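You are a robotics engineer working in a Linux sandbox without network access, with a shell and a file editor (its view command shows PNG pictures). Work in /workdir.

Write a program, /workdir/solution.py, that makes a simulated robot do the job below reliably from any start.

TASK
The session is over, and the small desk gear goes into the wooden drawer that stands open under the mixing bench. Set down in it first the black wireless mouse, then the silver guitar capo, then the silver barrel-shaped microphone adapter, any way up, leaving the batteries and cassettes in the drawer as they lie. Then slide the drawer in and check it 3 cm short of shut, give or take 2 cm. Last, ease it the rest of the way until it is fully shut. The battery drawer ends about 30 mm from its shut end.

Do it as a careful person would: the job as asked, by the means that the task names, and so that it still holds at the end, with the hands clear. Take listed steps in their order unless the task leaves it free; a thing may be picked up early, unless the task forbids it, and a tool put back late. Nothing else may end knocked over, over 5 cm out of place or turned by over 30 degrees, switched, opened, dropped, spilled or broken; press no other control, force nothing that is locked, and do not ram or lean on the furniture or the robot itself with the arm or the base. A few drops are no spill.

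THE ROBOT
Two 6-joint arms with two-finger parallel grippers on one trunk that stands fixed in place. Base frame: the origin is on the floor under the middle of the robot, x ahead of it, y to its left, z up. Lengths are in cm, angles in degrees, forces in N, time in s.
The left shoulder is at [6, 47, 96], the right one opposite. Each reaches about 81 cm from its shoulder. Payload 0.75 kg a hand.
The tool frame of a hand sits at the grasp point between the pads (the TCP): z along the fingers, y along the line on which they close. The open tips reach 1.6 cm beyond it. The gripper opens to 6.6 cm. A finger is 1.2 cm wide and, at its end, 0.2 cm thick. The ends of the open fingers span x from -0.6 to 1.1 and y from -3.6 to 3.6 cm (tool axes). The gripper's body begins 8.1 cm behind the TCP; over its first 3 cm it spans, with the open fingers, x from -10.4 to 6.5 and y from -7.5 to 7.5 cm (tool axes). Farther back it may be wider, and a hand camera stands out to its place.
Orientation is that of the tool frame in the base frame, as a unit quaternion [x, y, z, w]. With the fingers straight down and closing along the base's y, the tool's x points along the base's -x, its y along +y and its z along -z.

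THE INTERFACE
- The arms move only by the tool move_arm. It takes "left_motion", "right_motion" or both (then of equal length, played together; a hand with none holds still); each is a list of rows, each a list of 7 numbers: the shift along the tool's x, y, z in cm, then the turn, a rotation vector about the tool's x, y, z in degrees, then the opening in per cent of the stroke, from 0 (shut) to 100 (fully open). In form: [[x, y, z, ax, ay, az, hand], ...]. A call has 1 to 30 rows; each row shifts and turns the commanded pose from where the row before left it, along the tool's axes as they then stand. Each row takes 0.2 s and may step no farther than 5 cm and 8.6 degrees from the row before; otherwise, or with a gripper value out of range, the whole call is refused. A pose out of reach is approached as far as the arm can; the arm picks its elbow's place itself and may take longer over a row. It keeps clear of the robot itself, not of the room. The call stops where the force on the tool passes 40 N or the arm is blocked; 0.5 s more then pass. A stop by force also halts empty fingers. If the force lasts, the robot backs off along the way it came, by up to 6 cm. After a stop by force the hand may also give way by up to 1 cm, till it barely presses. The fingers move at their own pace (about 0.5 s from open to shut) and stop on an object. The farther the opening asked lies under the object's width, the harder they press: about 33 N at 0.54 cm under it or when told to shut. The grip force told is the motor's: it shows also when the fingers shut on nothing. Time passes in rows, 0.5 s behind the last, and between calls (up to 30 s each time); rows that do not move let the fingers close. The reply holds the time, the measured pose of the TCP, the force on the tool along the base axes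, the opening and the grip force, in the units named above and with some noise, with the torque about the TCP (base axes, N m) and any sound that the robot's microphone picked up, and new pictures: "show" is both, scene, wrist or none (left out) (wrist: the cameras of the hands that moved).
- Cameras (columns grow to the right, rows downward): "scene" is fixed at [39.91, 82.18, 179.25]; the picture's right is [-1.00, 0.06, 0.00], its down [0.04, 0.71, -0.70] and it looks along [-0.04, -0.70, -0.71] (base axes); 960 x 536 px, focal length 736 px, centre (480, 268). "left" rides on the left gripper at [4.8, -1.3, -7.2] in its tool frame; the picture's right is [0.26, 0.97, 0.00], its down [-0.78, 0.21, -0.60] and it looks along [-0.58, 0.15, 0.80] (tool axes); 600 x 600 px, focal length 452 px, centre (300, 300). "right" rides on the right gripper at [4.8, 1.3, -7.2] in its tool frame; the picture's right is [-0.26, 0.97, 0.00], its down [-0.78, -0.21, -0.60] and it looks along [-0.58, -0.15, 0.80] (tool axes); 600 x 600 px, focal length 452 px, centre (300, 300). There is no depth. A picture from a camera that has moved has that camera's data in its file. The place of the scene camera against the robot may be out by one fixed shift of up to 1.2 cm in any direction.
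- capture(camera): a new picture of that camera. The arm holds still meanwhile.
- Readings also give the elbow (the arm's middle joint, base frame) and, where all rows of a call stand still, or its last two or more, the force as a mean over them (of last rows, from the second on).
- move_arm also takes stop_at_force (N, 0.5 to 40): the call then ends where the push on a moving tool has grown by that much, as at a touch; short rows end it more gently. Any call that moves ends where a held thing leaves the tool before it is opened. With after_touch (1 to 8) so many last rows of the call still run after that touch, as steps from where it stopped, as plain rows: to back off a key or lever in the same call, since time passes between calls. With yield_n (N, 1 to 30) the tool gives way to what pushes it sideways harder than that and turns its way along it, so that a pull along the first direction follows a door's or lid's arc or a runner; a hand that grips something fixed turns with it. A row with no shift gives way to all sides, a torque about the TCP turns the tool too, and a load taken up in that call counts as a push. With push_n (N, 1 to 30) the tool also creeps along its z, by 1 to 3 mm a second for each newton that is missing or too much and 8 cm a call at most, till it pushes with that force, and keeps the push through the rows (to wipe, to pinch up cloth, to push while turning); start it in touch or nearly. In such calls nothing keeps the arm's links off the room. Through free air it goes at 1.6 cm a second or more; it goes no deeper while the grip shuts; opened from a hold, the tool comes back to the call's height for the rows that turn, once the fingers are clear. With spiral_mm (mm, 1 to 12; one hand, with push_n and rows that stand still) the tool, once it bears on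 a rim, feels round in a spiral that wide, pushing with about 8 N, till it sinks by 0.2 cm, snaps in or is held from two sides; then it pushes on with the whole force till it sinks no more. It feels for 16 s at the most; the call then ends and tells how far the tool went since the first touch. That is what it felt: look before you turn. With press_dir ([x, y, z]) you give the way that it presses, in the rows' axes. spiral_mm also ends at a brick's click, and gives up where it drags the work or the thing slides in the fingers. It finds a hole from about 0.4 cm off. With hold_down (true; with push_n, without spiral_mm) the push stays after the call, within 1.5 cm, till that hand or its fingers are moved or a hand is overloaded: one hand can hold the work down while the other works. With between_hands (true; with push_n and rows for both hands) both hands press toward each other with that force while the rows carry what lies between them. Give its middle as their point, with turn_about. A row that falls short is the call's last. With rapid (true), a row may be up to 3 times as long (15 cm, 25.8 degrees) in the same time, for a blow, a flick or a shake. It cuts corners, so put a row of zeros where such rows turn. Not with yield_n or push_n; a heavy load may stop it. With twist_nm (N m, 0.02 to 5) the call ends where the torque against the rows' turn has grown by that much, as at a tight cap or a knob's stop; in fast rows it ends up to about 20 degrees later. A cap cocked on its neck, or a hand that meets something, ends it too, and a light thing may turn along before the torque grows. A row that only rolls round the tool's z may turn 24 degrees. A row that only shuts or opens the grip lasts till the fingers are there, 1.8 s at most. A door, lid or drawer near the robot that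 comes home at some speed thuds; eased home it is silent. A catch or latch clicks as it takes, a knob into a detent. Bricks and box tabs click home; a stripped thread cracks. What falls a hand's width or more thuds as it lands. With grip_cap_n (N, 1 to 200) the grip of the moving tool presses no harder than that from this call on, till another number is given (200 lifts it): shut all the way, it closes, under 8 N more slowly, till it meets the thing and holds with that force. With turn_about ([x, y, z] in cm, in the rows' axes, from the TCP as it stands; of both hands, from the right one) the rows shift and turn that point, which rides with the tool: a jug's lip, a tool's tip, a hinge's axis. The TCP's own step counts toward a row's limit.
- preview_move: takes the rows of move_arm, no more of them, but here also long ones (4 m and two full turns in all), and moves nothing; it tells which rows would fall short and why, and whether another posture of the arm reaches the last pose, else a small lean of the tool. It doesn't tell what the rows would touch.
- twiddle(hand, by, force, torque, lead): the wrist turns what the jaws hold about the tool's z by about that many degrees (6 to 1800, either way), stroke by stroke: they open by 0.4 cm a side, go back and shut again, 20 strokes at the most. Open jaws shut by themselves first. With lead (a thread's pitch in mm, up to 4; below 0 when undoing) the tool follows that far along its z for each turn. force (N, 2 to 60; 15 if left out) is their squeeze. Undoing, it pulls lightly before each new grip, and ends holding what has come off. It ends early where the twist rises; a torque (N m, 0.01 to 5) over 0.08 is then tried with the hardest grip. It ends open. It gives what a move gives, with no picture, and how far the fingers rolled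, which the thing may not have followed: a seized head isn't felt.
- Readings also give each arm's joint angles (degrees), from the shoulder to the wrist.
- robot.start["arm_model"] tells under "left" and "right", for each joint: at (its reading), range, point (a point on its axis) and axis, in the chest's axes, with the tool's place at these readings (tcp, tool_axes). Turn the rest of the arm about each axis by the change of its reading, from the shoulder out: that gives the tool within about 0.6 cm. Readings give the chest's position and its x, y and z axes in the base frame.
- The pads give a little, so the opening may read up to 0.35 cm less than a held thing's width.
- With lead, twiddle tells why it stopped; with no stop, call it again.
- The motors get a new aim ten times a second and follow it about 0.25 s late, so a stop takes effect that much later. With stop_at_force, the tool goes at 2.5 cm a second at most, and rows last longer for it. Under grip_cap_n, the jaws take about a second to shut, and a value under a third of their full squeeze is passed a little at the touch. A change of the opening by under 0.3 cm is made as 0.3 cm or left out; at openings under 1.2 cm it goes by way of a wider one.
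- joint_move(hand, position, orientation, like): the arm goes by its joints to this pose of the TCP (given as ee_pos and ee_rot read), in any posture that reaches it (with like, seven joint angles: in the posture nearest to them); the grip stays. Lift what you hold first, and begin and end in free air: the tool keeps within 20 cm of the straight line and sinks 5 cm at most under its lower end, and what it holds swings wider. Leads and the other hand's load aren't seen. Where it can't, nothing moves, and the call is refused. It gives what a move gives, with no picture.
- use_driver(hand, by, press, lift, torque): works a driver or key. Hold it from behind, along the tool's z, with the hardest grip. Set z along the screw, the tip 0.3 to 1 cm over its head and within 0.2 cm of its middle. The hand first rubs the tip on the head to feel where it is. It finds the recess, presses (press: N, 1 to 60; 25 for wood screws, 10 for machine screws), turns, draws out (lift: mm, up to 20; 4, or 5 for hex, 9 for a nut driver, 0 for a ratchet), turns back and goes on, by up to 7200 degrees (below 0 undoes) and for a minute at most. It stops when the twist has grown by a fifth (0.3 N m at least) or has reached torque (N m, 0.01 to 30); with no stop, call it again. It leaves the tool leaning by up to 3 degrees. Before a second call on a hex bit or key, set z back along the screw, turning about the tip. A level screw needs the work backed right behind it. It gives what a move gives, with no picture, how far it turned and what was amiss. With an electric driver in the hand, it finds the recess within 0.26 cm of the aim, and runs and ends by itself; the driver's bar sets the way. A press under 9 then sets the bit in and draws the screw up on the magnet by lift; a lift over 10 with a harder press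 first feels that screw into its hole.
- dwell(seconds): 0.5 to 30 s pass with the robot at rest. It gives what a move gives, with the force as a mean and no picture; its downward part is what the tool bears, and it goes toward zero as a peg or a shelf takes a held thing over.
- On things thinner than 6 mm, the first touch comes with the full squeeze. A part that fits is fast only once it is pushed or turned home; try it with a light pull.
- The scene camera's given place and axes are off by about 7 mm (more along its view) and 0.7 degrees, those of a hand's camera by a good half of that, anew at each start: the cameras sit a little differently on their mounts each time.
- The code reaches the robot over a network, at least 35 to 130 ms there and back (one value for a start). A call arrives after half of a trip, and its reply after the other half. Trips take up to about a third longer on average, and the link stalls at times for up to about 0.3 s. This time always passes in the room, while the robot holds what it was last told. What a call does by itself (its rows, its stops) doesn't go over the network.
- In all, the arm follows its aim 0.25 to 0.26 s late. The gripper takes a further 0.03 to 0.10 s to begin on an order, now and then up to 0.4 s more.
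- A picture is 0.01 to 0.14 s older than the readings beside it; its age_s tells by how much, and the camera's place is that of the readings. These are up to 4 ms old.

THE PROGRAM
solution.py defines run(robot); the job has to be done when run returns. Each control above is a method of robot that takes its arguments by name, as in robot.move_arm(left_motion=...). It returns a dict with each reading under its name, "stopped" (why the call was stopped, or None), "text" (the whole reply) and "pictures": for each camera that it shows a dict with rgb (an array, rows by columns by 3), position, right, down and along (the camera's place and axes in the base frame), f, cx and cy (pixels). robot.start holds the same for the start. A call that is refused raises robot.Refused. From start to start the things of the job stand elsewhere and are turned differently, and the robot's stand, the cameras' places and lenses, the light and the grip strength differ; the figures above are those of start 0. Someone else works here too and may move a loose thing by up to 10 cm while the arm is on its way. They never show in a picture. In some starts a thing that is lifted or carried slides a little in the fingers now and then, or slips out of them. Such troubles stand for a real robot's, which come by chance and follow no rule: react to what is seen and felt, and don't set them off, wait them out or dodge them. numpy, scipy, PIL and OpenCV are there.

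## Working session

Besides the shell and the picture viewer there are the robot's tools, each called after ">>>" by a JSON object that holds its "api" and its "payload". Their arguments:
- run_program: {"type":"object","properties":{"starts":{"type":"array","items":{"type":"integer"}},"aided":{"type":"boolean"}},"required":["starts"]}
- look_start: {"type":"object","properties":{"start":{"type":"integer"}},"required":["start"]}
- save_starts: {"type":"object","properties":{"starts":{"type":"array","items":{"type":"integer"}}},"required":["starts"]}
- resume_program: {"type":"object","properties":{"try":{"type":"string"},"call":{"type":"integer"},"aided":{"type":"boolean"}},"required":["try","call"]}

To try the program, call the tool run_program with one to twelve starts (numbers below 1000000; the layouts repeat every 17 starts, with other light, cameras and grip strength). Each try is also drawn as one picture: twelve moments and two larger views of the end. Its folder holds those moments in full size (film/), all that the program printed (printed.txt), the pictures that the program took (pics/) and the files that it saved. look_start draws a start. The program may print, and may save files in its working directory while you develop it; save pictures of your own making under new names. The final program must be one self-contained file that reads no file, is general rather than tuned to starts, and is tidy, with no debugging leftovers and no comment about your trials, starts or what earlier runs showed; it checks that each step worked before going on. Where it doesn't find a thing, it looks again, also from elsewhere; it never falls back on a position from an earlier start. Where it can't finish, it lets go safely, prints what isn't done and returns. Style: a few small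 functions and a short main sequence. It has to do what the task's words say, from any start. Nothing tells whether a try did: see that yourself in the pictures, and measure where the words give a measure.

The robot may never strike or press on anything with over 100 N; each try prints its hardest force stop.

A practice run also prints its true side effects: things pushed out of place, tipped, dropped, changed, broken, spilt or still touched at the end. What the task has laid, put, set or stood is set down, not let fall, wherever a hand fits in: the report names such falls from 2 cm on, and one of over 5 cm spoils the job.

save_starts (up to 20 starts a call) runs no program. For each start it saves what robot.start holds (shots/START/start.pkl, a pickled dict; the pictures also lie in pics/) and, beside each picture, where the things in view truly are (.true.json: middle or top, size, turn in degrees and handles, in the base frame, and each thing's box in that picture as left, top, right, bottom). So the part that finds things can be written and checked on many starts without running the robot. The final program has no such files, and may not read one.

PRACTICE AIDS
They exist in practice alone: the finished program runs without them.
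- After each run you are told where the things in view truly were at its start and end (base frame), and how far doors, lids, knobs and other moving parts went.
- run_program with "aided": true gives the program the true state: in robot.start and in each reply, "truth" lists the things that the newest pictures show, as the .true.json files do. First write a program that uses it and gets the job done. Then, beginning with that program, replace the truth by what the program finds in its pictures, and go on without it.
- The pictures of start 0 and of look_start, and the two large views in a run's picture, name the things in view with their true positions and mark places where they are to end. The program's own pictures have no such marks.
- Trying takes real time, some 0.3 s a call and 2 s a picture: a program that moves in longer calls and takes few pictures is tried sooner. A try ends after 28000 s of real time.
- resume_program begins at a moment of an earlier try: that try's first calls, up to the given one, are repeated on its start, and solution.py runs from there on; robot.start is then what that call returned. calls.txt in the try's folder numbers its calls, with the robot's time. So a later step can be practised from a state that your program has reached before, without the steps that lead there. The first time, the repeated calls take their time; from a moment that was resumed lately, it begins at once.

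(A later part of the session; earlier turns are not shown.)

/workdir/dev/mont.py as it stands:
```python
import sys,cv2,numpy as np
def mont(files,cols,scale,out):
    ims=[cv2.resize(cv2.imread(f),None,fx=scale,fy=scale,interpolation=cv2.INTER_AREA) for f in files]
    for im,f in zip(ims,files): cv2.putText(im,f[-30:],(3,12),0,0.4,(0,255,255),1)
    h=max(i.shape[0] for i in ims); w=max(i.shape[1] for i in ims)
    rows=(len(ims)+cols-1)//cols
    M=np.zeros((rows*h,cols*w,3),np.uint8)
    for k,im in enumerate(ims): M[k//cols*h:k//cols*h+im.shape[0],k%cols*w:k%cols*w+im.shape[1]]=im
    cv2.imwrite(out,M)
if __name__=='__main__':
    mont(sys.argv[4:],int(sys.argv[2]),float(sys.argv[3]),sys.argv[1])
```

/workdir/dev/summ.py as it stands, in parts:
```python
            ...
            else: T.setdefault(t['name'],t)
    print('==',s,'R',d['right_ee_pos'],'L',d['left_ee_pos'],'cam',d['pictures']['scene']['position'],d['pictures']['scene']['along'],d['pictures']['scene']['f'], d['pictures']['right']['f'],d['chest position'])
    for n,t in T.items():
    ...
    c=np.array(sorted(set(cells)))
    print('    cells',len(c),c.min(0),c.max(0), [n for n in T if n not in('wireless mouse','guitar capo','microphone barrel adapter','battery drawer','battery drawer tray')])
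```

View /workdir/dev/m1.png

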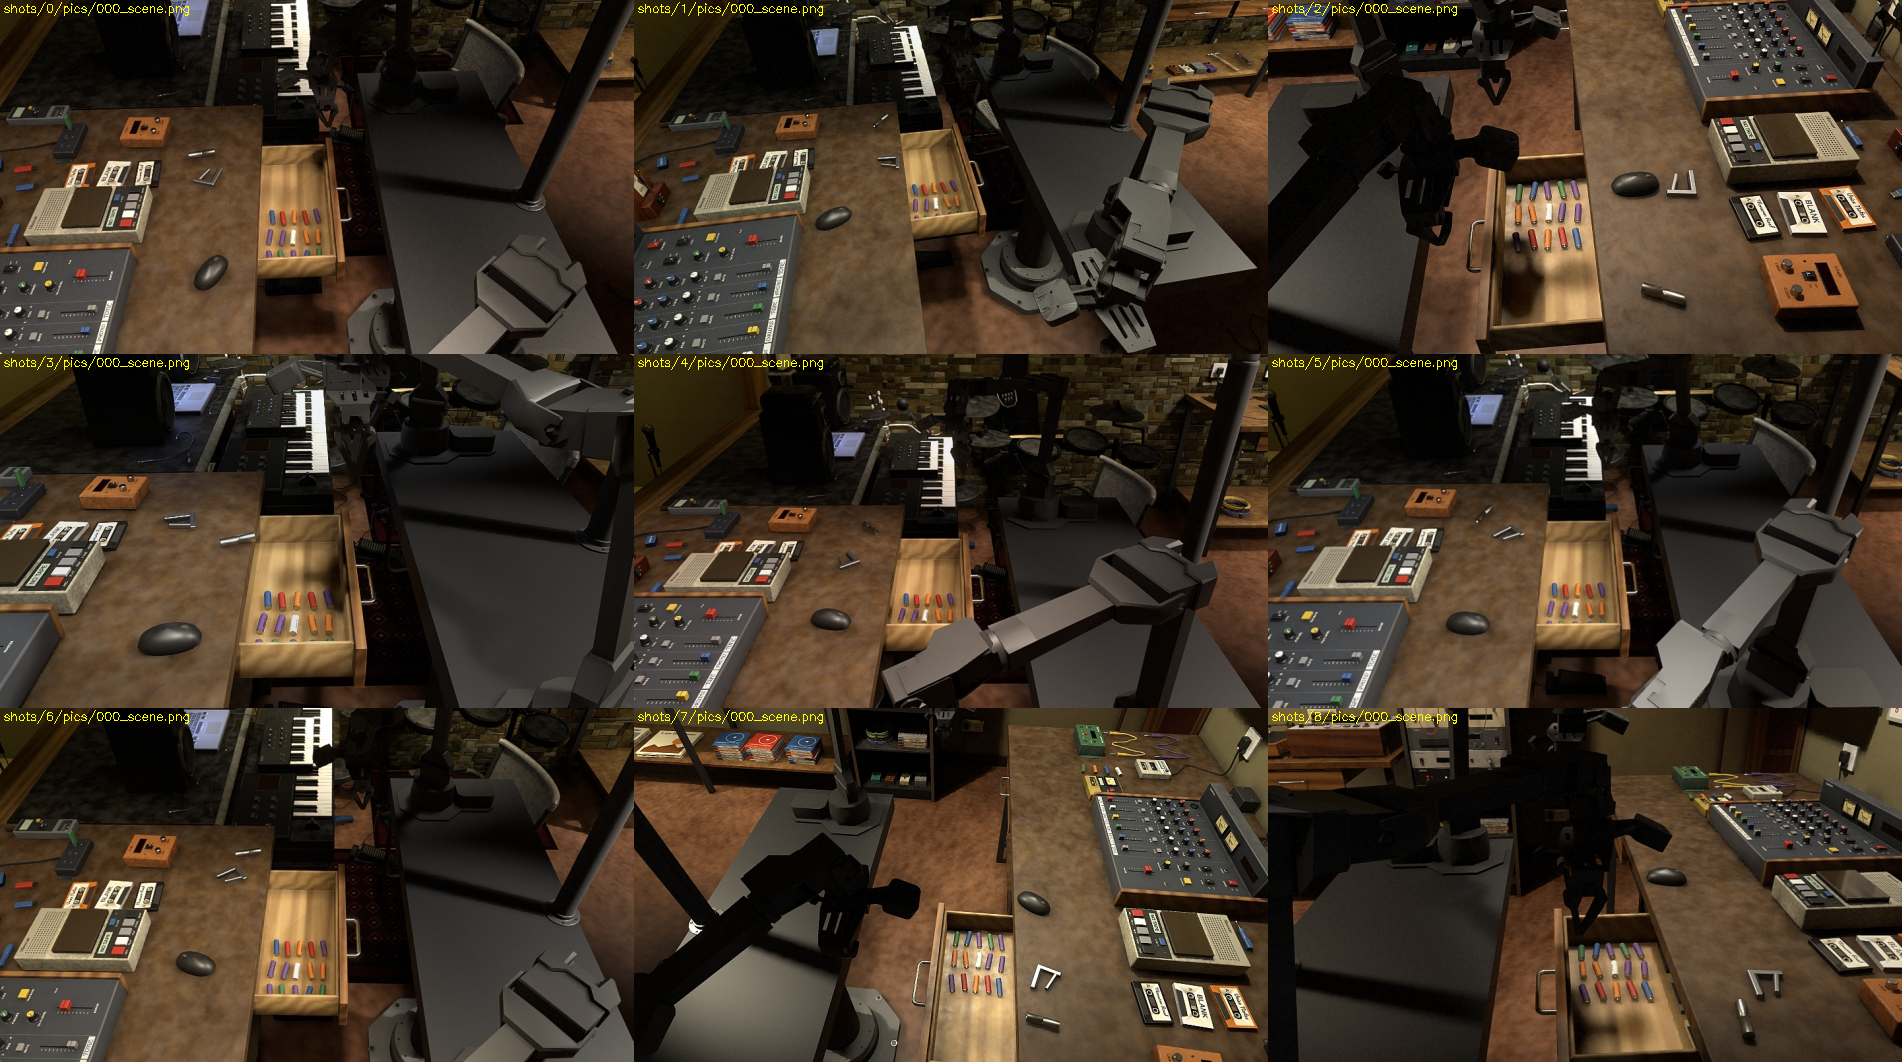

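View /workdir/dev/m2.png

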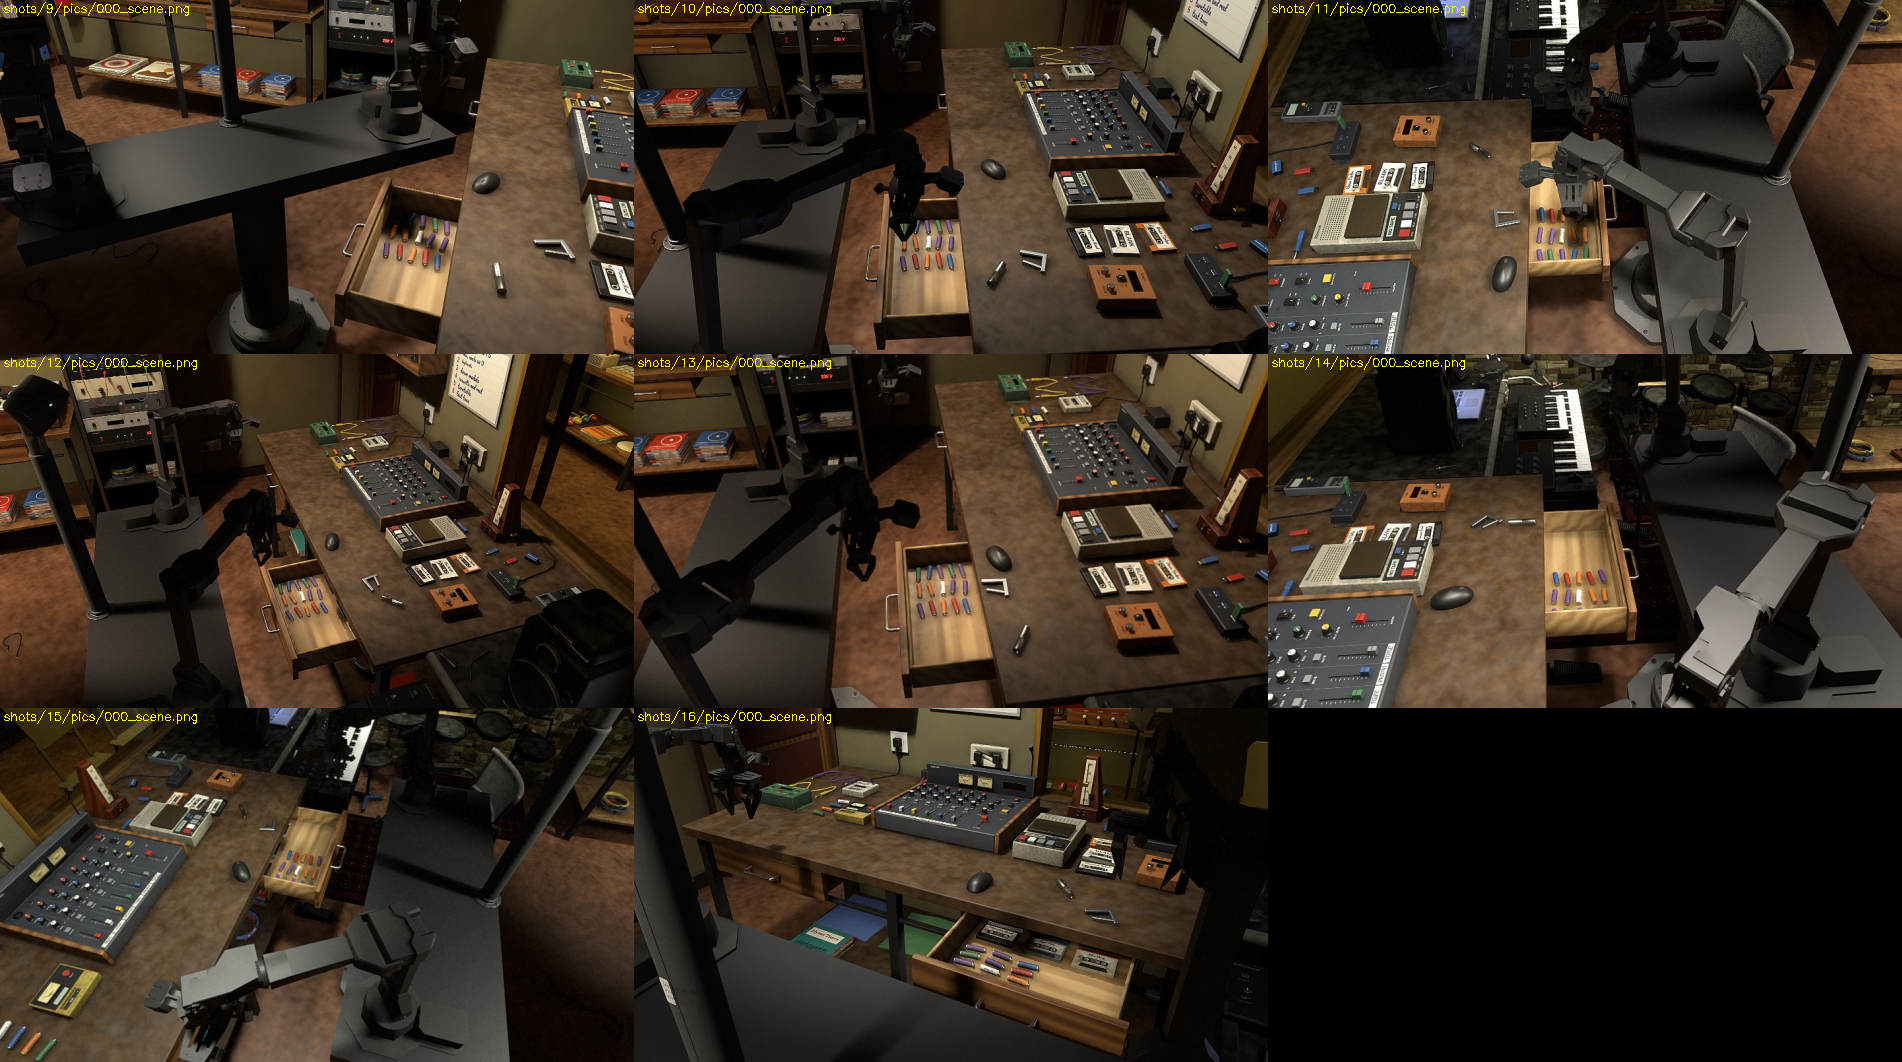

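View /workdir/dev/m3.png

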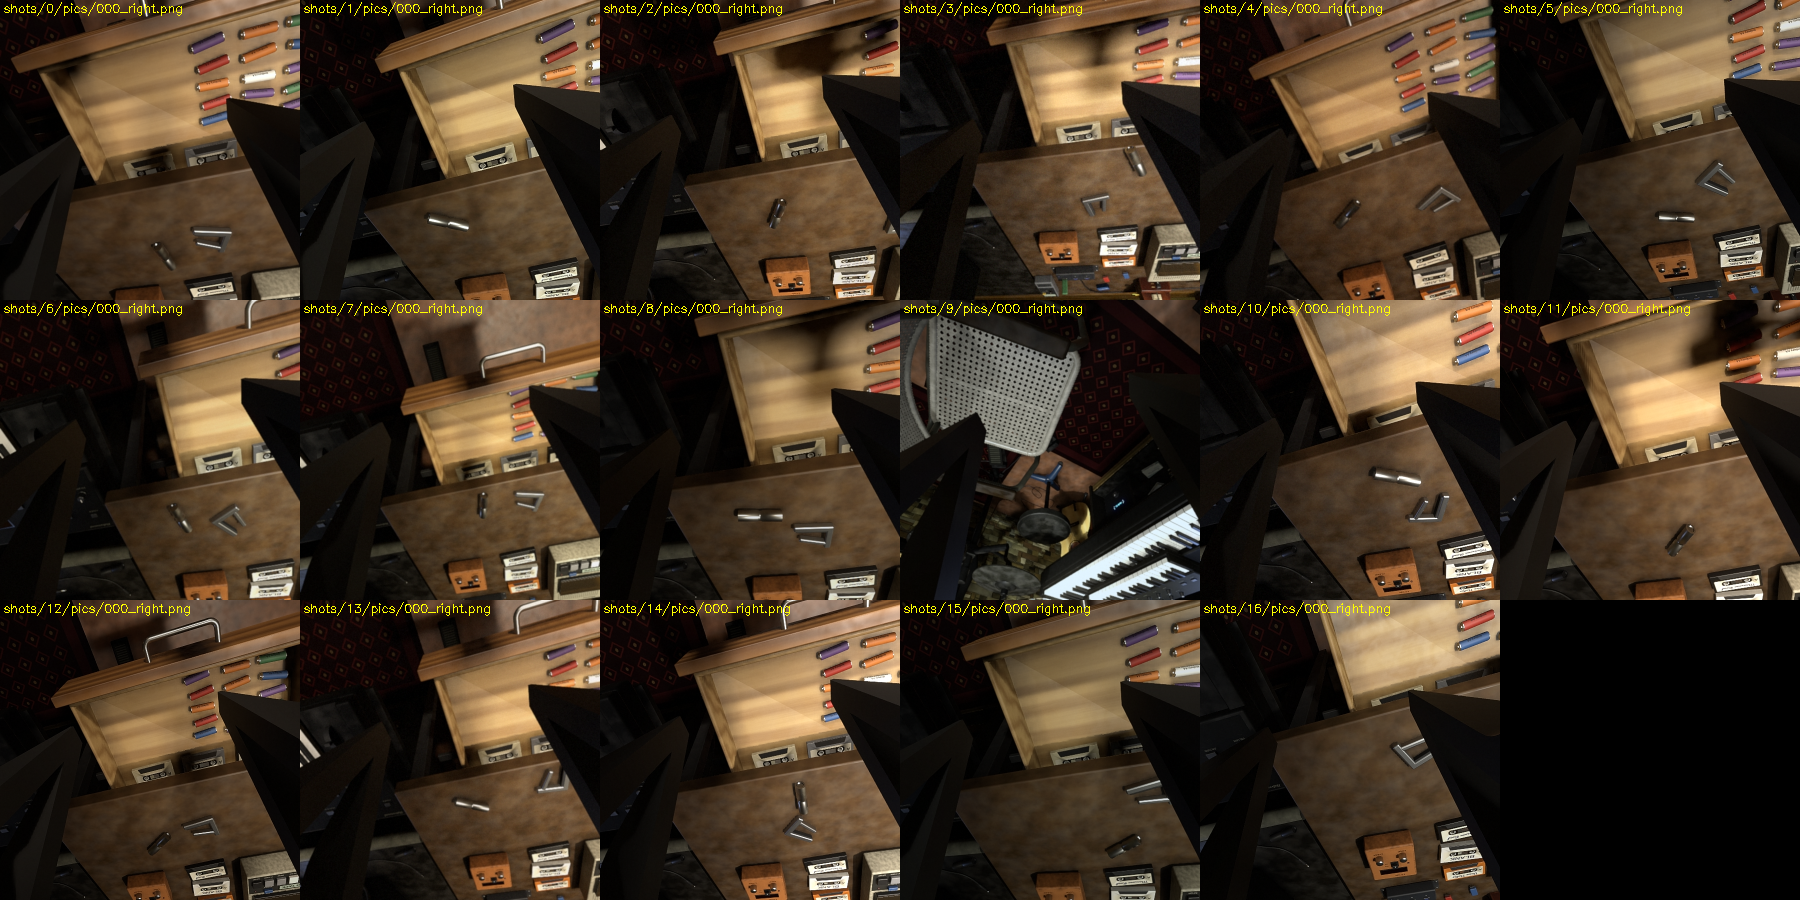

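```bash
cd /workdir; sed -i "s/c.min(0),c.max(0),/(c.min(0),c.max(0)) if len(c) else None,/" dev/summ.py; python3 dev/summ.py | sed -n '50,$p'
```

```text
== 7 R [29.02, -20.36, 113.03] L [35.28, 68.45, 101.36] cam [ 46.8  -54.94 168.71] [-0.0627  0.6557 -0.7524] 588.8 452.3 [0.01, 0.01, 96.01]
    wireless mouse [65.3, 13.3, 85.5] [5.2, 8.0, 3.0] -124.0 0
    battery drawer tray [59.8, -8.0, 71.6] [40.0, 36.0] -90.0
    guitar capo [66.8, -9.7, 84.6] [6.7, 6.0, 1.2] 71.0 0
    microphone barrel adapter [65.3, -19.7, 84.9] [7.0, 1.8, 1.8] 169.0 0
    battery drawer [54.0, -8.0, 73.6] [[35.4, -8.0, 75.0]] [-1.0, 0.0, 0.0] 22.0 [0.0, 30.0]
    cells 0 None []
== 8 R [32.35, -14.3, 102.11] L [31.33, 16.6, 111.29] cam [ 29.51 -73.08 137.32] [ 0.0721  0.8832 -0.4634] 736.3 452.3 [0.01, -0.03, 96.01]
    wireless mouse [55.8, 29.5, 85.5] [5.2, 8.0, 3.0] -108.0 0
    battery drawer tray [49.8, 2.0, 71.6] [40.0, 36.0] -90.0
    guitar capo [64.3, -10.4, 84.6] [6.7, 6.0, 1.2] 83.0 0
    microphone barrel adapter [57.1, -18.5, 84.9] [7.0, 1.8, 1.8] 80.0 0
    battery drawer [44.0, 2.0, 73.6] [[25.4, 2.0, 75.0]] [-1.0, 0.0, 0.0] 22.0 [0.0, 30.0]
    cells 10 (array([34.5,  3.8, 72.3]), array([47.2, 18.2, 72.3])) ['cassette']
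== 9 R [39.62, -46.94, 103.74] L [26.02, 40.61, 107.32] cam [115.15 -33.66 153.93] [-0.7522  0.354  -0.5558] 704.1 452.3 [-0.0, -0.0, 96.02]
    wireless mouse [43.3, 48.9, 85.5] [5.2, 8.0, 3.0] -160.0 0
    battery drawer tray [55.0, 29.6, 71.6] [40.0, 36.0] -45.0
    guitar capo [69.0, 44.4, 84.6] [6.7, 6.0, 1.2] 65.0 0
    microphone barrel adapter [70.6, 27.7, 84.9] [7.0, 1.8, 1.8] 145.0 0
    battery drawer [50.9, 25.5, 73.6] [[37.8, 12.3, 75.0]] [-0.71, -0.71, 0.0] 22.0 [0.0, 30.0]
    cells 10 (array([33.2, 25.4, 72.3]), array([47.5, 39.3, 72.3])) ['cassette']
== 10 R [37.34, -18.74, 102.15] L [33.91, 70.19, 100.68] cam [ 42.31 -93.05 169.65] [ 0.0417  0.8013 -0.5968] 736.3 452.3 [-0.0, -0.01, 96.01]
    wireless mouse [61.5, 23.8, 85.5] [5.2, 8.0, 3.0] -150.0 0
    battery drawer tray [49.8, -3.0, 71.6] [40.0, 36.0] -90.0
    guitar capo [66.0, -14.1, 84.6] [6.7, 6.0, 1.2] -17.0 0
    microphone barrel adapter [57.0, -17.6, 84.9] [7.0, 1.8, 1.8] -122.0 0
    battery drawer [44.0, -3.0, 73.6] [[25.4, -3.0, 75.0]] [-1.0, 0.0, 0.0] 22.0 [0.0, 30.0]
    cells 9 (array([34.5, -1.2, 72.3]), array([47.2,  6.3, 72.3])) ['cassette']
== 11 R [34.28, -8.88, 102.04] L [37.17, 19.17, 102.12] cam [ 37.87  80.54 196.12] [-0.0249 -0.5857 -0.8101] 736.3 452.3 [-0.03, 0.01, 96.01]
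    wireless mouse [55.6, 28.2, 85.5] [5.2, 8.0, 3.0] 167.0 0
    battery drawer tray [49.8, 2.0, 71.6] [40.0, 36.0] -90.0
    guitar capo [55.9, 11.4, 84.6] [6.7, 6.0, 1.2] 10.0 0
    microphone barrel adapter [64.8, -11.6, 84.9] [7.0, 1.8, 1.8] 141.0 0
    battery drawer [44.0, 2.0, 73.6] [[25.4, 2.0, 75.0]] [-1.0, 0.0, 0.0] 22.0 [0.0, 30.0]
    cells 11 (array([34.5,  3.8, 72.3]), array([47.9, 18.2, 72.3])) []
== 12 R [30.18, -18.63, 108.11] L [37.28, 65.35, 100.62] cam [  13.31 -128.79  199.85] [ 0.2432  0.7594 -0.6035] 736.3 452.3 [-0.0, 0.02, 96.0]
    wireless mouse [62.3, 9.1, 85.5] [5.2, 8.0, 3.0] 157.0 0
    battery drawer tray [54.8, -13.0, 71.6] [40.0, 36.0] -90.0
    guitar capo [68.3, -16.9, 84.6] [6.7, 6.0, 1.2] 99.0 0
    microphone barrel adapter [70.5, -27.0, 84.9] [7.0, 1.8, 1.8] 133.0 0
    battery drawer [49.0, -13.0, 73.6] [[30.4, -13.0, 75.0]] [-1.0, 0.0, 0.0] 22.0 [0.0, 30.0]
    cells 11 (array([ 39.5, -11.2,  72.3]), array([52.2,  3.2, 72.3])) []
== 13 R [29.68, -19.31, 108.99] L [35.04, 68.78, 100.75] cam [ 39.32 -89.55 176.32] [ 0.0867  0.7617 -0.6421] 736.3 452.3 [-0.01, -0.01, 95.99]
    wireless mouse [61.7, 3.6, 85.5] [5.2, 8.0, 3.0] -161.0 0
    battery drawer tray [54.8, -3.0, 71.6] [40.0, 36.0] -90.0
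    guitar capo [58.7, -6.9, 84.6] [6.7, 6.0, 1.2] -6.0 0
    microphone barrel adapter [61.7, -23.5, 84.9] [7.0, 1.8, 1.8] 58.0 0
    battery drawer [49.0, -3.0, 73.6] [[30.4, -3.0, 75.0]] [-1.0, 0.0, 0.0] 22.0 [0.0, 30.0]
    cells 3 (array([39.5, -1.2, 72.3]), array([46. , -0.7, 72.3])) []
== 14 R [27.72, -8.45, 106.5] L [31.49, 72.8, 101.0] cam [ 46.99 102.06 162.56] [-0.054  -0.8068 -0.5883] 736.3 452.3 [-0.02, 0.01, 96.01]
    wireless mouse [70.8, 22.0, 85.5] [5.2, 8.0, 3.0] 107.0 0
    battery drawer tray [49.8, 2.0, 71.6] [40.0, 36.0] -90.0
    guitar capo [65.5, -6.7, 84.6] [6.7, 6.0, 1.2] -129.0 0
    microphone barrel adapter [55.8, -6.2, 84.9] [7.0, 1.8, 1.8] -1.0 0
    battery drawer [44.0, 2.0, 73.6] [[25.4, 2.0, 75.0]] [-1.0, 0.0, 0.0] 22.0 [0.0, 30.0]
    cells 10 (array([34.5,  3.8, 72.3]), array([47.9, 11.3, 72.3])) ['cassette']
== 15 R [35.8, -21.66, 104.86] L [36.77, 66.52, 106.15] cam [ 15.29  81.29 173.95] [ 0.1642 -0.6154 -0.7709] 519.0 452.3 [-0.0, -0.0, 96.0]
    wireless mouse [61.4, 12.2, 85.5] [5.2, 8.0, 3.0] -139.0 0
    battery drawer tray [54.8, -13.0, 71.6] [40.0, 36.0] -90.0
    guitar capo [61.0, -13.4, 84.6] [6.7, 6.0, 1.2] 102.0 0
    microphone barrel adapter [74.0, -18.5, 84.9] [7.0, 1.8, 1.8] 125.0 0
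    battery drawer [49.0, -13.0, 73.6] [[30.4, -13.0, 75.0]] [-1.0, 0.0, 0.0] 22.0 [0.0, 30.0]
    cells 10 (array([ 39.5, -11.2,  72.3]), array([52.9, -3.7, 72.3])) ['cassette']
== 16 R [39.78, -37.2, 105.67] L [39.07, 61.83, 100.68] cam [-42.03 -40.45 145.76] [ 0.7666  0.4044 -0.4988] 736.3 452.3 [-0.0, -0.0, 96.02]
    wireless mouse [58.8, 2.1, 85.5] [5.2, 8.0, 3.0] -93.0 0
    battery drawer tray [49.8, -18.0, 71.6] [40.0, 36.0] -90.0
    guitar capo [56.9, -29.5, 84.6] [6.7, 6.0, 1.2] -65.0 0
    microphone barrel adapter [65.7, -18.5, 84.9] [7.0, 1.8, 1.8] 39.0 0
    battery drawer [44.0, -18.0, 73.6] [[25.4, -18.0, 75.0]] [-1.0, 0.0, 0.0] 22.0 [0.0, 30.0]
    cells 3 (array([ 41. , -16.2,  72.3]), array([ 47.2, -15.7,  72.3])) ['cassette', 'keyboard volume knob', 'adapter drawer', 'arranger keyboard pitch bend lever', 'arranger keyboard power button', 'jack coupler']
```

```bash
cd /workdir; python3 dev/mont.py dev/m4.png 6 0.5 shots/{0..16}/pics/000_left.png
```

```text
(no output)
```

View /workdir/shots/9/pics/000_scene.png

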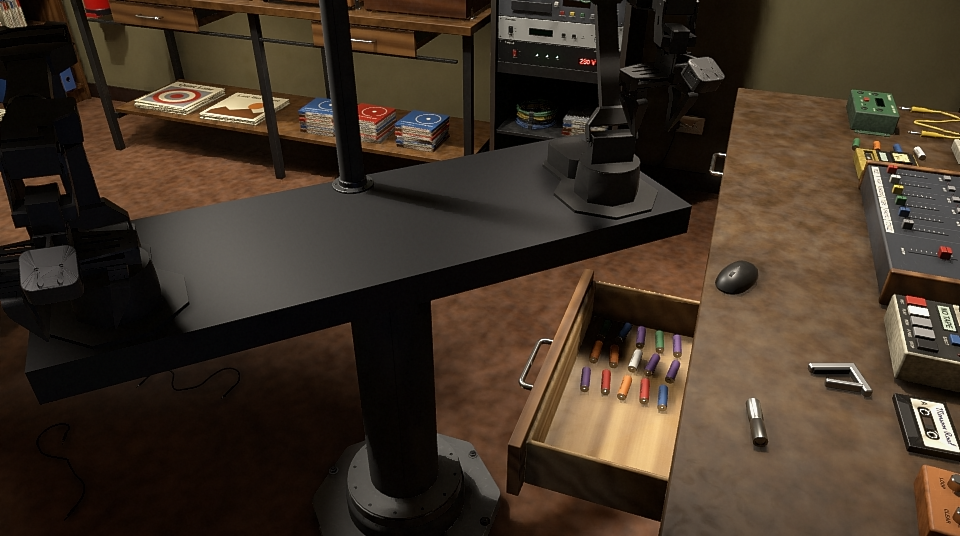

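View /workdir/shots/16/pics/000_scene.png

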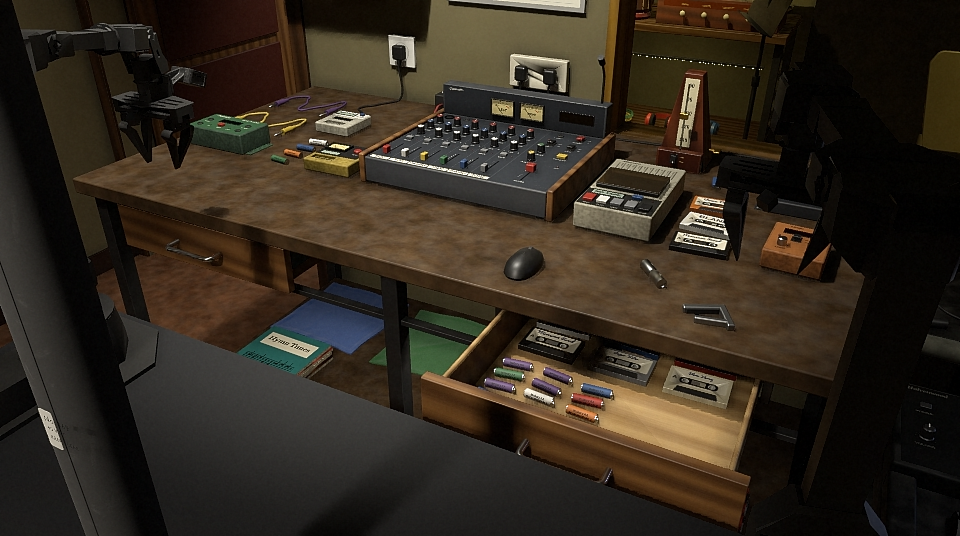

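```bash
cd /workdir; cat > dev/truth.py <<'E'
import json,pickle,numpy as np
NAMES=['wireless mouse','guitar capo','microphone barrel adapter']
def load(s):
    d=pickle.load(open(f'/workdir/shots/{s}/start.pkl','rb'))
    T={};per={}
    for c in ['scene','right','left']:
        per[c]=json.load(open(f'/workdir/shots/{s}/pics/000_{c}.true.json'))['things']
        for t in per[c]: T.setdefault(t['name'],t)
    return d,T,per
E
cat > dev/reach.py <<'E'
import sys; sys.path.insert(0,'dev')
from truth import *
def wrist_ok(w,sh,L=59.5):
    d=w-sh; return np.linalg.norm(d)<=L
for s in range(17):
    d,T,_=load(s)
    out=[]
    tr=T['battery drawer tray']; ax=-np.array(T['battery drawer']['axis']); lat=np.array([-ax[1],ax[0],0])
    spot=np.array(tr['top'])-11*ax-6*lat
    for n in NAMES:
        t=T[n]; p=np.array(t['centre']); yaw=np.radians(t['yaw'])
        a=np.array([np.cos(yaw),np.sin(yaw),0]); c=np.array([-a[1],a[0],0])
        if 'mouse' in n: a,c=c,a
        o=''
        for h,sh in (('L',np.array([6,47,96.])),('R',np.array([6,-47,96.]))):
            D=np.linalg.norm((p-sh)[:2]); r=(p-sh)[:2]/D
            phi=np.degrees(np.arccos(abs(r@a[:2])))
            best=None
            for be in range(0,46,2):
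                for al in range(0,46,2):
                    for sa in(1,-1):
                        for sb in (1,-1):
                            A,B=np.radians(al*sa),np.radians(be*sb)
                            z=np.cos(B)*(np.sin(A)*a-np.cos(A)*np.array([0,0,1]))+np.sin(B)*c
                            if best is None and wrist_ok(p-20*z,sh): best=(al,be)
            if D<79: o+=f' {h} D={D:.0f} phi={phi:.0f} {best}'
        out.append(f'{n[:8]}:{o}')
    print(s,'spot L %.0f R %.0f'%(np.linalg.norm(spot[:2]-[6,47]),np.linalg.norm(spot[:2]-[6,-47])));print('    '+'\n    '.join(out))
E
python3 dev/reach.py
```

```text
0 spot L 69 R 47
    wireless: L D=61 phi=85 (0, 6)
    guitar c: R D=68 phi=41 (38, 0)
    micropho: R D=66 phi=13 (22, 0)
1 spot L 60 R 61
    wireless: L D=71 phi=39 (44, 8)
    guitar c: L D=66 phi=33 (26, 0) R D=77 phi=49 None
    micropho: R D=64 phi=22 (16, 0)
2 spot L 53 R 62
    wireless: L D=61 phi=32 (10, 0)
    guitar c: L D=69 phi=71 (36, 22)
    micropho: L D=77 phi=21 None R D=67 phi=60 (42, 6)
3 spot L 61 R 54
    wireless: L D=58 phi=30 (0, 0)
    guitar c: R D=72 phi=21 (44, 0)
    micropho: L D=67 phi=66 (40, 10) R D=66 phi=24 (24, 0)
4 spot L 78 R 40
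    wireless: L D=69 phi=21 (32, 0) R D=78 phi=58 None
    guitar c: R D=65 phi=82 (22, 14)
    micropho: R D=54 phi=64 (0, 0)
5 spot L 61 R 54
    wireless: L D=62 phi=10 (10, 0)
    guitar c: L D=75 phi=87 None R D=68 phi=5 (28, 0)
    micropho: R D=70 phi=40 (44, 2)
6 spot L 63 R 57
    wireless: L D=69 phi=7 (32, 0)
    guitar c: R D=69 phi=3 (32, 0)
    micropho: R D=62 phi=13 (8, 0)
7 spot L 75 R 54
    wireless: L D=68 phi=4 (28, 0)
    guitar c: R D=71 phi=39 (44, 8)
    micropho: R D=65 phi=36 (24, 0)
8 spot L 61 R 54
    wireless: L D=53 phi=1 (0, 0)
    guitar c: R D=69 phi=51 (44, 6)
    micropho: R D=59 phi=51 (0, 0)
9 spot L 54 R 79
    wireless: L D=37 phi=73 (0, 0)
    guitar c: L D=63 phi=67 (40, 0)
    micropho: L D=67 phi=18 (28, 0)
10 spot L 65 R 50
    wireless: L D=60 phi=37 (6, 0)
    guitar c: R D=68 phi=46 (42, 2)
    micropho: R D=59 phi=28 (2, 0)
11 spot L 61 R 54
    wireless: L D=53 phi=82 (0, 0)
    guitar c: L D=61 phi=46 (10, 0) R D=77 phi=39 None
    micropho: R D=69 phi=70 (40, 18)
12 spot L 76 R 47
    wireless: L D=68 phi=79 (32, 22)
    guitar c: R D=69 phi=73 (38, 22)
    micropho: R D=68 phi=64 (38, 12)
13 spot L 68 R 54
    wireless: L D=71 phi=33 (44, 2) R D=75 phi=67 (44, 40)
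    guitar c: L D=75 phi=40 (44, 34) R D=66 phi=43 (32, 0)
    micropho: R D=60 phi=35 (6, 0)
14 spot L 61 R 54
    wireless: L D=69 phi=38 (44, 0)
    guitar c: R D=72 phi=17 (42, 0)
    micropho: L D=73 phi=46 (42, 20) R D=64 phi=40 (22, 0)
15 spot L 76 R 47
    wireless: L D=65 phi=17 (20, 0)
    guitar c: R D=64 phi=71 (40, 6)
    micropho: R D=74 phi=78 (40, 40)
16 spot L 78 R 40
    wireless: L D=69 phi=37 (42, 0) R D=72 phi=46 (44, 16)
    guitar c: R D=54 phi=84 (0, 0)
    micropho: R D=66 phi=13 (22, 0)
```

```bash
cd /workdir; cat > dev/crop.py <<'E'
import sys; sys.path.insert(0,'dev')
from truth import *
import cv2
tiles=[]
for s in range(17):
    d,T,per=load(s)
    for c in ['right','left']:
        for t in per[c]:
            if t['name']=='guitar capo' and 'box' in t:
                l,tp,r,b=t['box']; cx,cy=(l+r)//2,(tp+b)//2
                im=cv2.copyMakeBorder(d['pictures'][c]['rgb'][:,:,::-1],80,80,80,80,0)
                tile=cv2.resize(im[cy+15:cy+145,cx+15:cx+145],None,fx=3,fy=3,interpolation=cv2.INTER_CUBIC)
                tile=(255*(tile/255.)**0.7).astype(np.uint8)
                cv2.putText(tile,f"{s} yaw {t['yaw']}",(3,14),0,0.5,(0,255,255),1); tiles.append(tile)
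tiles=tiles[:12]
while len(tiles)%4: tiles.append(tiles[0]*0)
cv2.imwrite('dev/m1.png',np.vstack([np.hstack(tiles[i:i+4]) for i in range(0,len(tiles),4)]))
E
python3 dev/crop.py
```

```text
(no output)
```

View /workdir/dev/m1.png

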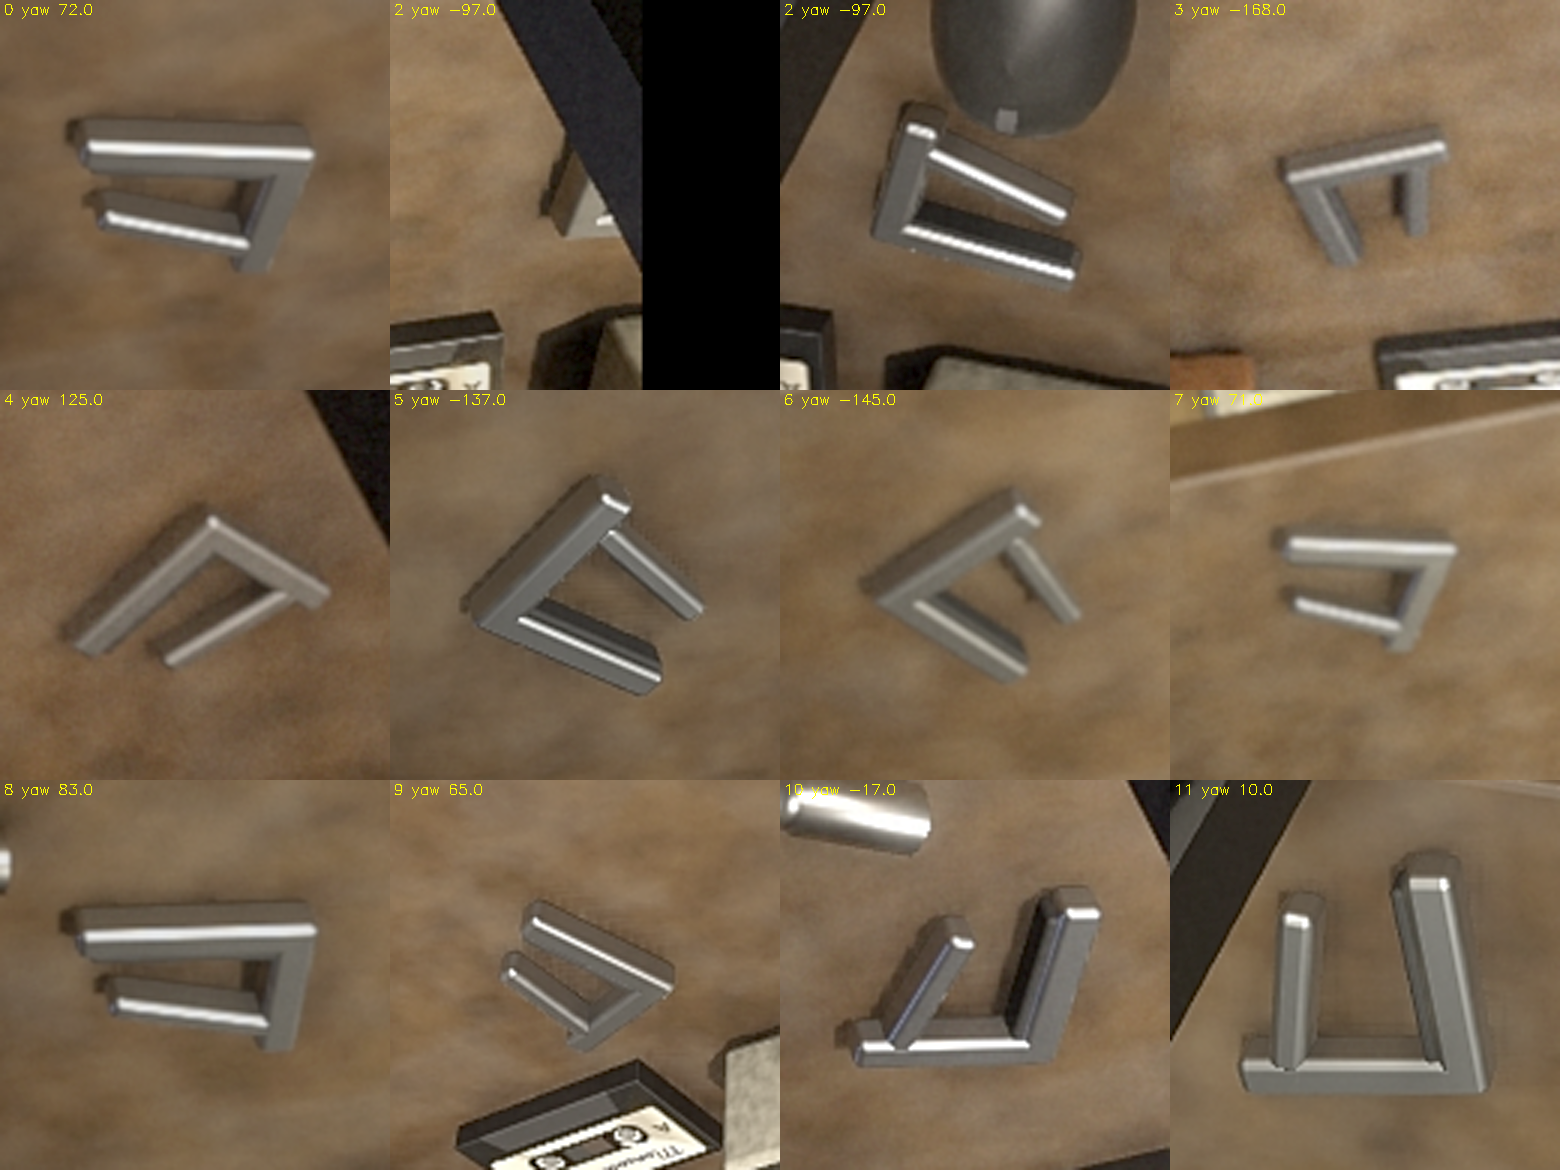

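```bash
cd /workdir; cat > dev/lib.py <<'E'
import pickle, os
import numpy as np, cv2
from scipy.spatial.transform import Rotation as Rot
np.set_printoptions(precision=2, suppress=True, linewidth=160)
SH={'left':np.array([6,47,96.]),'right':np.array([6,-47,96.])}
def pose(r,h): return np.array(r[h+'_ee_pos']), Rot.from_quat(r[h+'_ee_rot']).as_matrix()
def orient(yaw,pitch=0,roll=0):
    base=np.diag([-1.,1,-1])
    return Rot.from_euler('ZYX',[yaw,-pitch,roll],degrees=True).as_matrix()@base
def rows(p0,R0,p1,R1,grip,step=3,turn=7):
    rv=Rot.from_matrix(R0.T@R1).as_rotvec()
    n=max(1,int(np.ceil(max(np.linalg.norm(p1-p0)/step,np.degrees(np.linalg.norm(rv))/turn))))
    out=[]
    for k in range(n):
        Rk=R0@Rot.from_rotvec(rv*k/n).as_matrix()
        out.append([*map(float,Rk.T@(p1-p0)/n),*map(float,np.degrees(rv)/n),grip])
    return out
LOG=[]
def log(tag,r,**kw):
    d=dict(r); d['tag']=tag; d.update(kw); LOG.append(d)
def dump():
    pickle.dump(LOG,open('log.pkl','wb'))
E
cat > dev/exp1.py <<'E'
def run(robot):
    r=robot.start; log('start',r); h='right'
    print([a for a in dir(robot) if not a.startswith('_')])
    for k in range(3):
        r=robot.move_arm(right_motion=[[0,0,0,0,0,0,100]]*2); print('zero',r[h+'_ee_pos'],r[h+'_wrist_force'])
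    print(r['text'])
    pc,Rc=pose(r,h)
    P=[((32,-10,105),0,0,0),((38,-10,105),0,0,0),((32,-10,105),0,0,0),((32,-10,112),0,0,0),((32,-4,105),0,0,0),((32,-10,105),0,0,0),((32,-10,105),30,0,0),((32,-10,105),-30,0,0),((32,-10,105),0,0,0),
       ((42,-8,100),0,-20,0),((50,-12,100),0,-10,0),((45,-10,95),45,0,0),((30,-15,92),45,10,0),((55,-14,95),38,20,0),((60,-14,92),38,35,0),((55,-14,95),38,20,0),((40,-10,105),0,0,20),((40,-10,105),0,0,-20),((32,-10,105),0,0,0)]
    for p,y,pi,ro in P:
        p=np.array(p,float); R=orient(y,pi,ro)
        r=robot.move_arm(right_motion=rows(pc,Rc,p,R,100)+[[0,0,0,0,0,0,100]]*2,show='wrist'); pc,Rc=p,R
        pm,Rm=pose(r,h)
        print(p,y,pi,ro,'err',pm-p,np.degrees(Rot.from_matrix(Rm@R.T).as_rotvec()),'F',r[h+'_wrist_force'],r[h+'_joint angles'],r['stopped'],r['t'])
        log('p',r,cmd=(p,R))
    print(r['text'])
    print(robot.preview_move(right_motion=[[-50,0,0,0,0,0,100]]))
    r=robot.capture(camera='scene'); log('scene',r); print(r['text'])
    dump()
E
cat dev/lib.py dev/exp1.py > solution.py
```

```text
(no output)
```

>>> {"api": "run_program", "payload": {"starts": [0], "aided": true}}

```text
start 0: the program ran to its end; ended at 37 s after 24 calls; force stops 0; side effects: none; picture: runs/002_start0/film.png
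truly, at the start (base frame, cm): wireless mouse middle [60.1, 19.6, 85.5], turned 148.0 degrees; battery drawer tray top [49.8, -8.0, 71.6], turned -90.0 degrees; guitar capo middle [64.0, -11.7, 84.6], turned 72.0 degrees; microphone barrel adapter middle [66.6, -20.2, 84.9], turned -169.0 degrees; battery drawer middle [44.0, -8.0, 73.6], slid to 22.0 (shut 0.0, open 30.0); rechargeable cell middle [34.5, -6.2, 72.3], turned -81.0 degrees; rechargeable cell middle [37.9, -5.7, 72.3], turned -81.0 degrees; rechargeable cell middle [41.0, -6.0, 72.3], turned -93.0 degrees; rechargeable cell middle [44.2, -5.7, 72.3], turned -83.0 degrees; rechargeable cell middle [34.7, 1.3, 72.3], turned -90.0 degrees; rechargeable cell middle [37.9, 1.2, 72.3], turned -81.0 degrees; rechargeable cell middle [47.2, -6.2, 72.3], turned -85.0 degrees; rechargeable cell middle [41.5, 1.3, 72.3], turned -94.0 degrees; rechargeable cell middle [44.4, 1.2, 72.3], turned -99.0 degrees; rechargeable cell middle [47.9, 0.7, 72.3], turned -97.0 degrees; rechargeable cell middle [34.8, 7.8, 72.3], turned -94.0 degrees
truly, at the end (base frame, cm): wireless mouse middle [60.1, 19.6, 85.5], turned 148.0 degrees; battery drawer tray top [49.8, -8.0, 71.6], turned -90.0 degrees; guitar capo middle [64.0, -11.7, 84.6], turned 72.0 degrees; microphone barrel adapter middle [66.6, -20.2, 84.9], turned -169.0 degrees; battery drawer middle [44.0, -8.0, 73.6], slid to 22.0 (shut 0.0, open 30.0); rechargeable cell middle [34.5, -6.2, 72.3], turned -81.0 degrees; rechargeable cell middle [34.7, 1.3, 72.3], turned -90.0 degrees; rechargeable cell middle [37.9, -5.7, 72.3], turned -81.0 degrees; rechargeable cell middle [37.9, 1.2, 72.3], turned -81.0 degrees; rechargeable cell middle [41.0, -6.0, 72.3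], turned -93.0 degrees; rechargeable cell middle [34.8, 7.8, 72.3], turned -94.0 degrees; rechargeable cell middle [41.5, 1.3, 72.3], turned -94.0 degrees; rechargeable cell middle [44.2, -5.7, 72.3], turned -83.0 degrees; rechargeable cell middle [38.2, 8.2, 72.3], turned -101.0 degrees; rechargeable cell middle [44.4, 1.2, 72.3], turned -99.0 degrees; rechargeable cell middle [47.2, -6.2, 72.3], turned -85.0 degrees
truly, parts that move: battery drawer slides from 0 (shut) to 300 (open) mm: 220 at the start, 220 to 220 on the way, 220 at the end; adapter drawer slides from 0 (shut) to 300 (open) mm: 0 at the start, 0 to 0 on the way, 0 at the end
is stretched; short by 31.9 cm and 0.0 degrees; no clear posture reaches the last pose from here)', 'right hand would fall short': 'row 1 (row 1: the arm is stretched; short by 31.9 cm and 0.0 degrees; no clear posture reaches the last pose from here)', 'truth': [{'name': 'wireless mouse', 'centre': [60.1, 19.6, 85.5], 'size': [5.2, 8.0, 3.0], 'yaw': 148.0, 'tilt': 0, 'foot_top_z': [84.0, 87.0]}, {'name': 'battery drawer tray', 'top': [49.8, -8.0, 71.6], 'size': [40.0, 36.0], 'yaw': -90.0}, {'name': 'guitar capo', 'centre': [64.0, -11.7, 84.6], 'size': [6.7, 6.0, 1.2], 'yaw': 72.0, 'tilt': 0, 'foot_top_z': [84.0, 85.2]}, {'name': 'microphone barrel adapter', 'centre': [66.6, -20.2, 84.9], 'size': [7.0, 1.8, 1.8], 'yaw': -169.0, 'tilt': 0, 'foot_top_z': [84.0, 85.8]}, {'name': 'battery drawer', 'centre': [44.0, -8.0, 73.6], 'handles': [[25.4, -8.0, 75.0]], 'moves': 'slides', 'axis': [-1.0, 0.0, 0.0], 'now': 22.0, 'shut_open': [0.0, 30.0]}, {'name': 'rechargeable cell', 'centre': [34.5, -6.2, 72.3], 'size': [5.0, 1.3, 1.3], 'yaw': -81.0, 'tilt': 0, 'foot_top_z': [71.6, 72.9]}, {'name': 'rechargeable cell', 'centre': [34.7, 1.3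, 72.3], 'size': [5.0, 1.3, 1.3], 'yaw': -90.0, 'tilt': 0, 'foot_top_z': [71.6, 72.9]}, {'name': 'rechargeable cell', 'centre': [37.9, -5.7, 72.3], 'size': [5.0, 1.3, 1.3], 'yaw': -81.0, 'tilt': 0, 'foot_top_z': [71.6, 72.9]}, {'name': 'rechargeable cell', 'centre': [37.9, 1.2, 72.3], 'size': [5.0, 1.3, 1.3], 'yaw': -81.0, 'tilt': 0, 'foot_top_z': [71.6, 72.9]}, {'name': 'rechargeable cell', 'centre': [41.0, -6.0, 72.3], 'size': [5.0, 1.3, 1.3], 'yaw': -93.0, 'tilt': 0, 'foot_top_z': [71.6, 72.9]}, {'name': 'rechargeable cell', 'centre': [34.8, 7.8, 72.3], 'size': [5.0, 1.3, 1.3], 'yaw': -94.0, 'tilt': 0, 'foot_top_z': [71.6, 72.9]}, {'name': 'rechargeable cell', 'centre': [41.5, 1.3, 72.3], 'size': [5.0, 1.3, 1.3], 'yaw': -94.0, 'tilt': 0, 'foot_top_z': [71.6, 72.9]}, {'name': 'rechargeable cell', 'centre': [44.2, -5.7, 72.3], 'size': [5.0, 1.3, 1.3], 'yaw': -83.0, 'tilt': 0, 'foot_top_z': [71.6, 72.9]}, {'name': 'rechargeable cell', 'centre': [38.2, 8.2, 72.3], 'size': [5.0, 1.3, 1.3], 'yaw': -101.0, 'tilt': 0, 'foot_top_z': [71.6, 72.9]}, {'name': 'rechargeable cell', 'centre': [44.4, 1.2, 72.3], 'size': [5.0, 1.3, 1.3], 'yaw': -99.0, 'tilt': 0, 'foot_top_z': [71.6, 72.9]}, {'name': 'rechargeable cell', 'centre': [47.2, -6.2, 72.3], 'size': [5.0, 1.3, 1.3], 'yaw': -85.0, 'tilt': 0, 'foot_top_z': [71.6, 72.9]}], 'pictures': {}}
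taken
```

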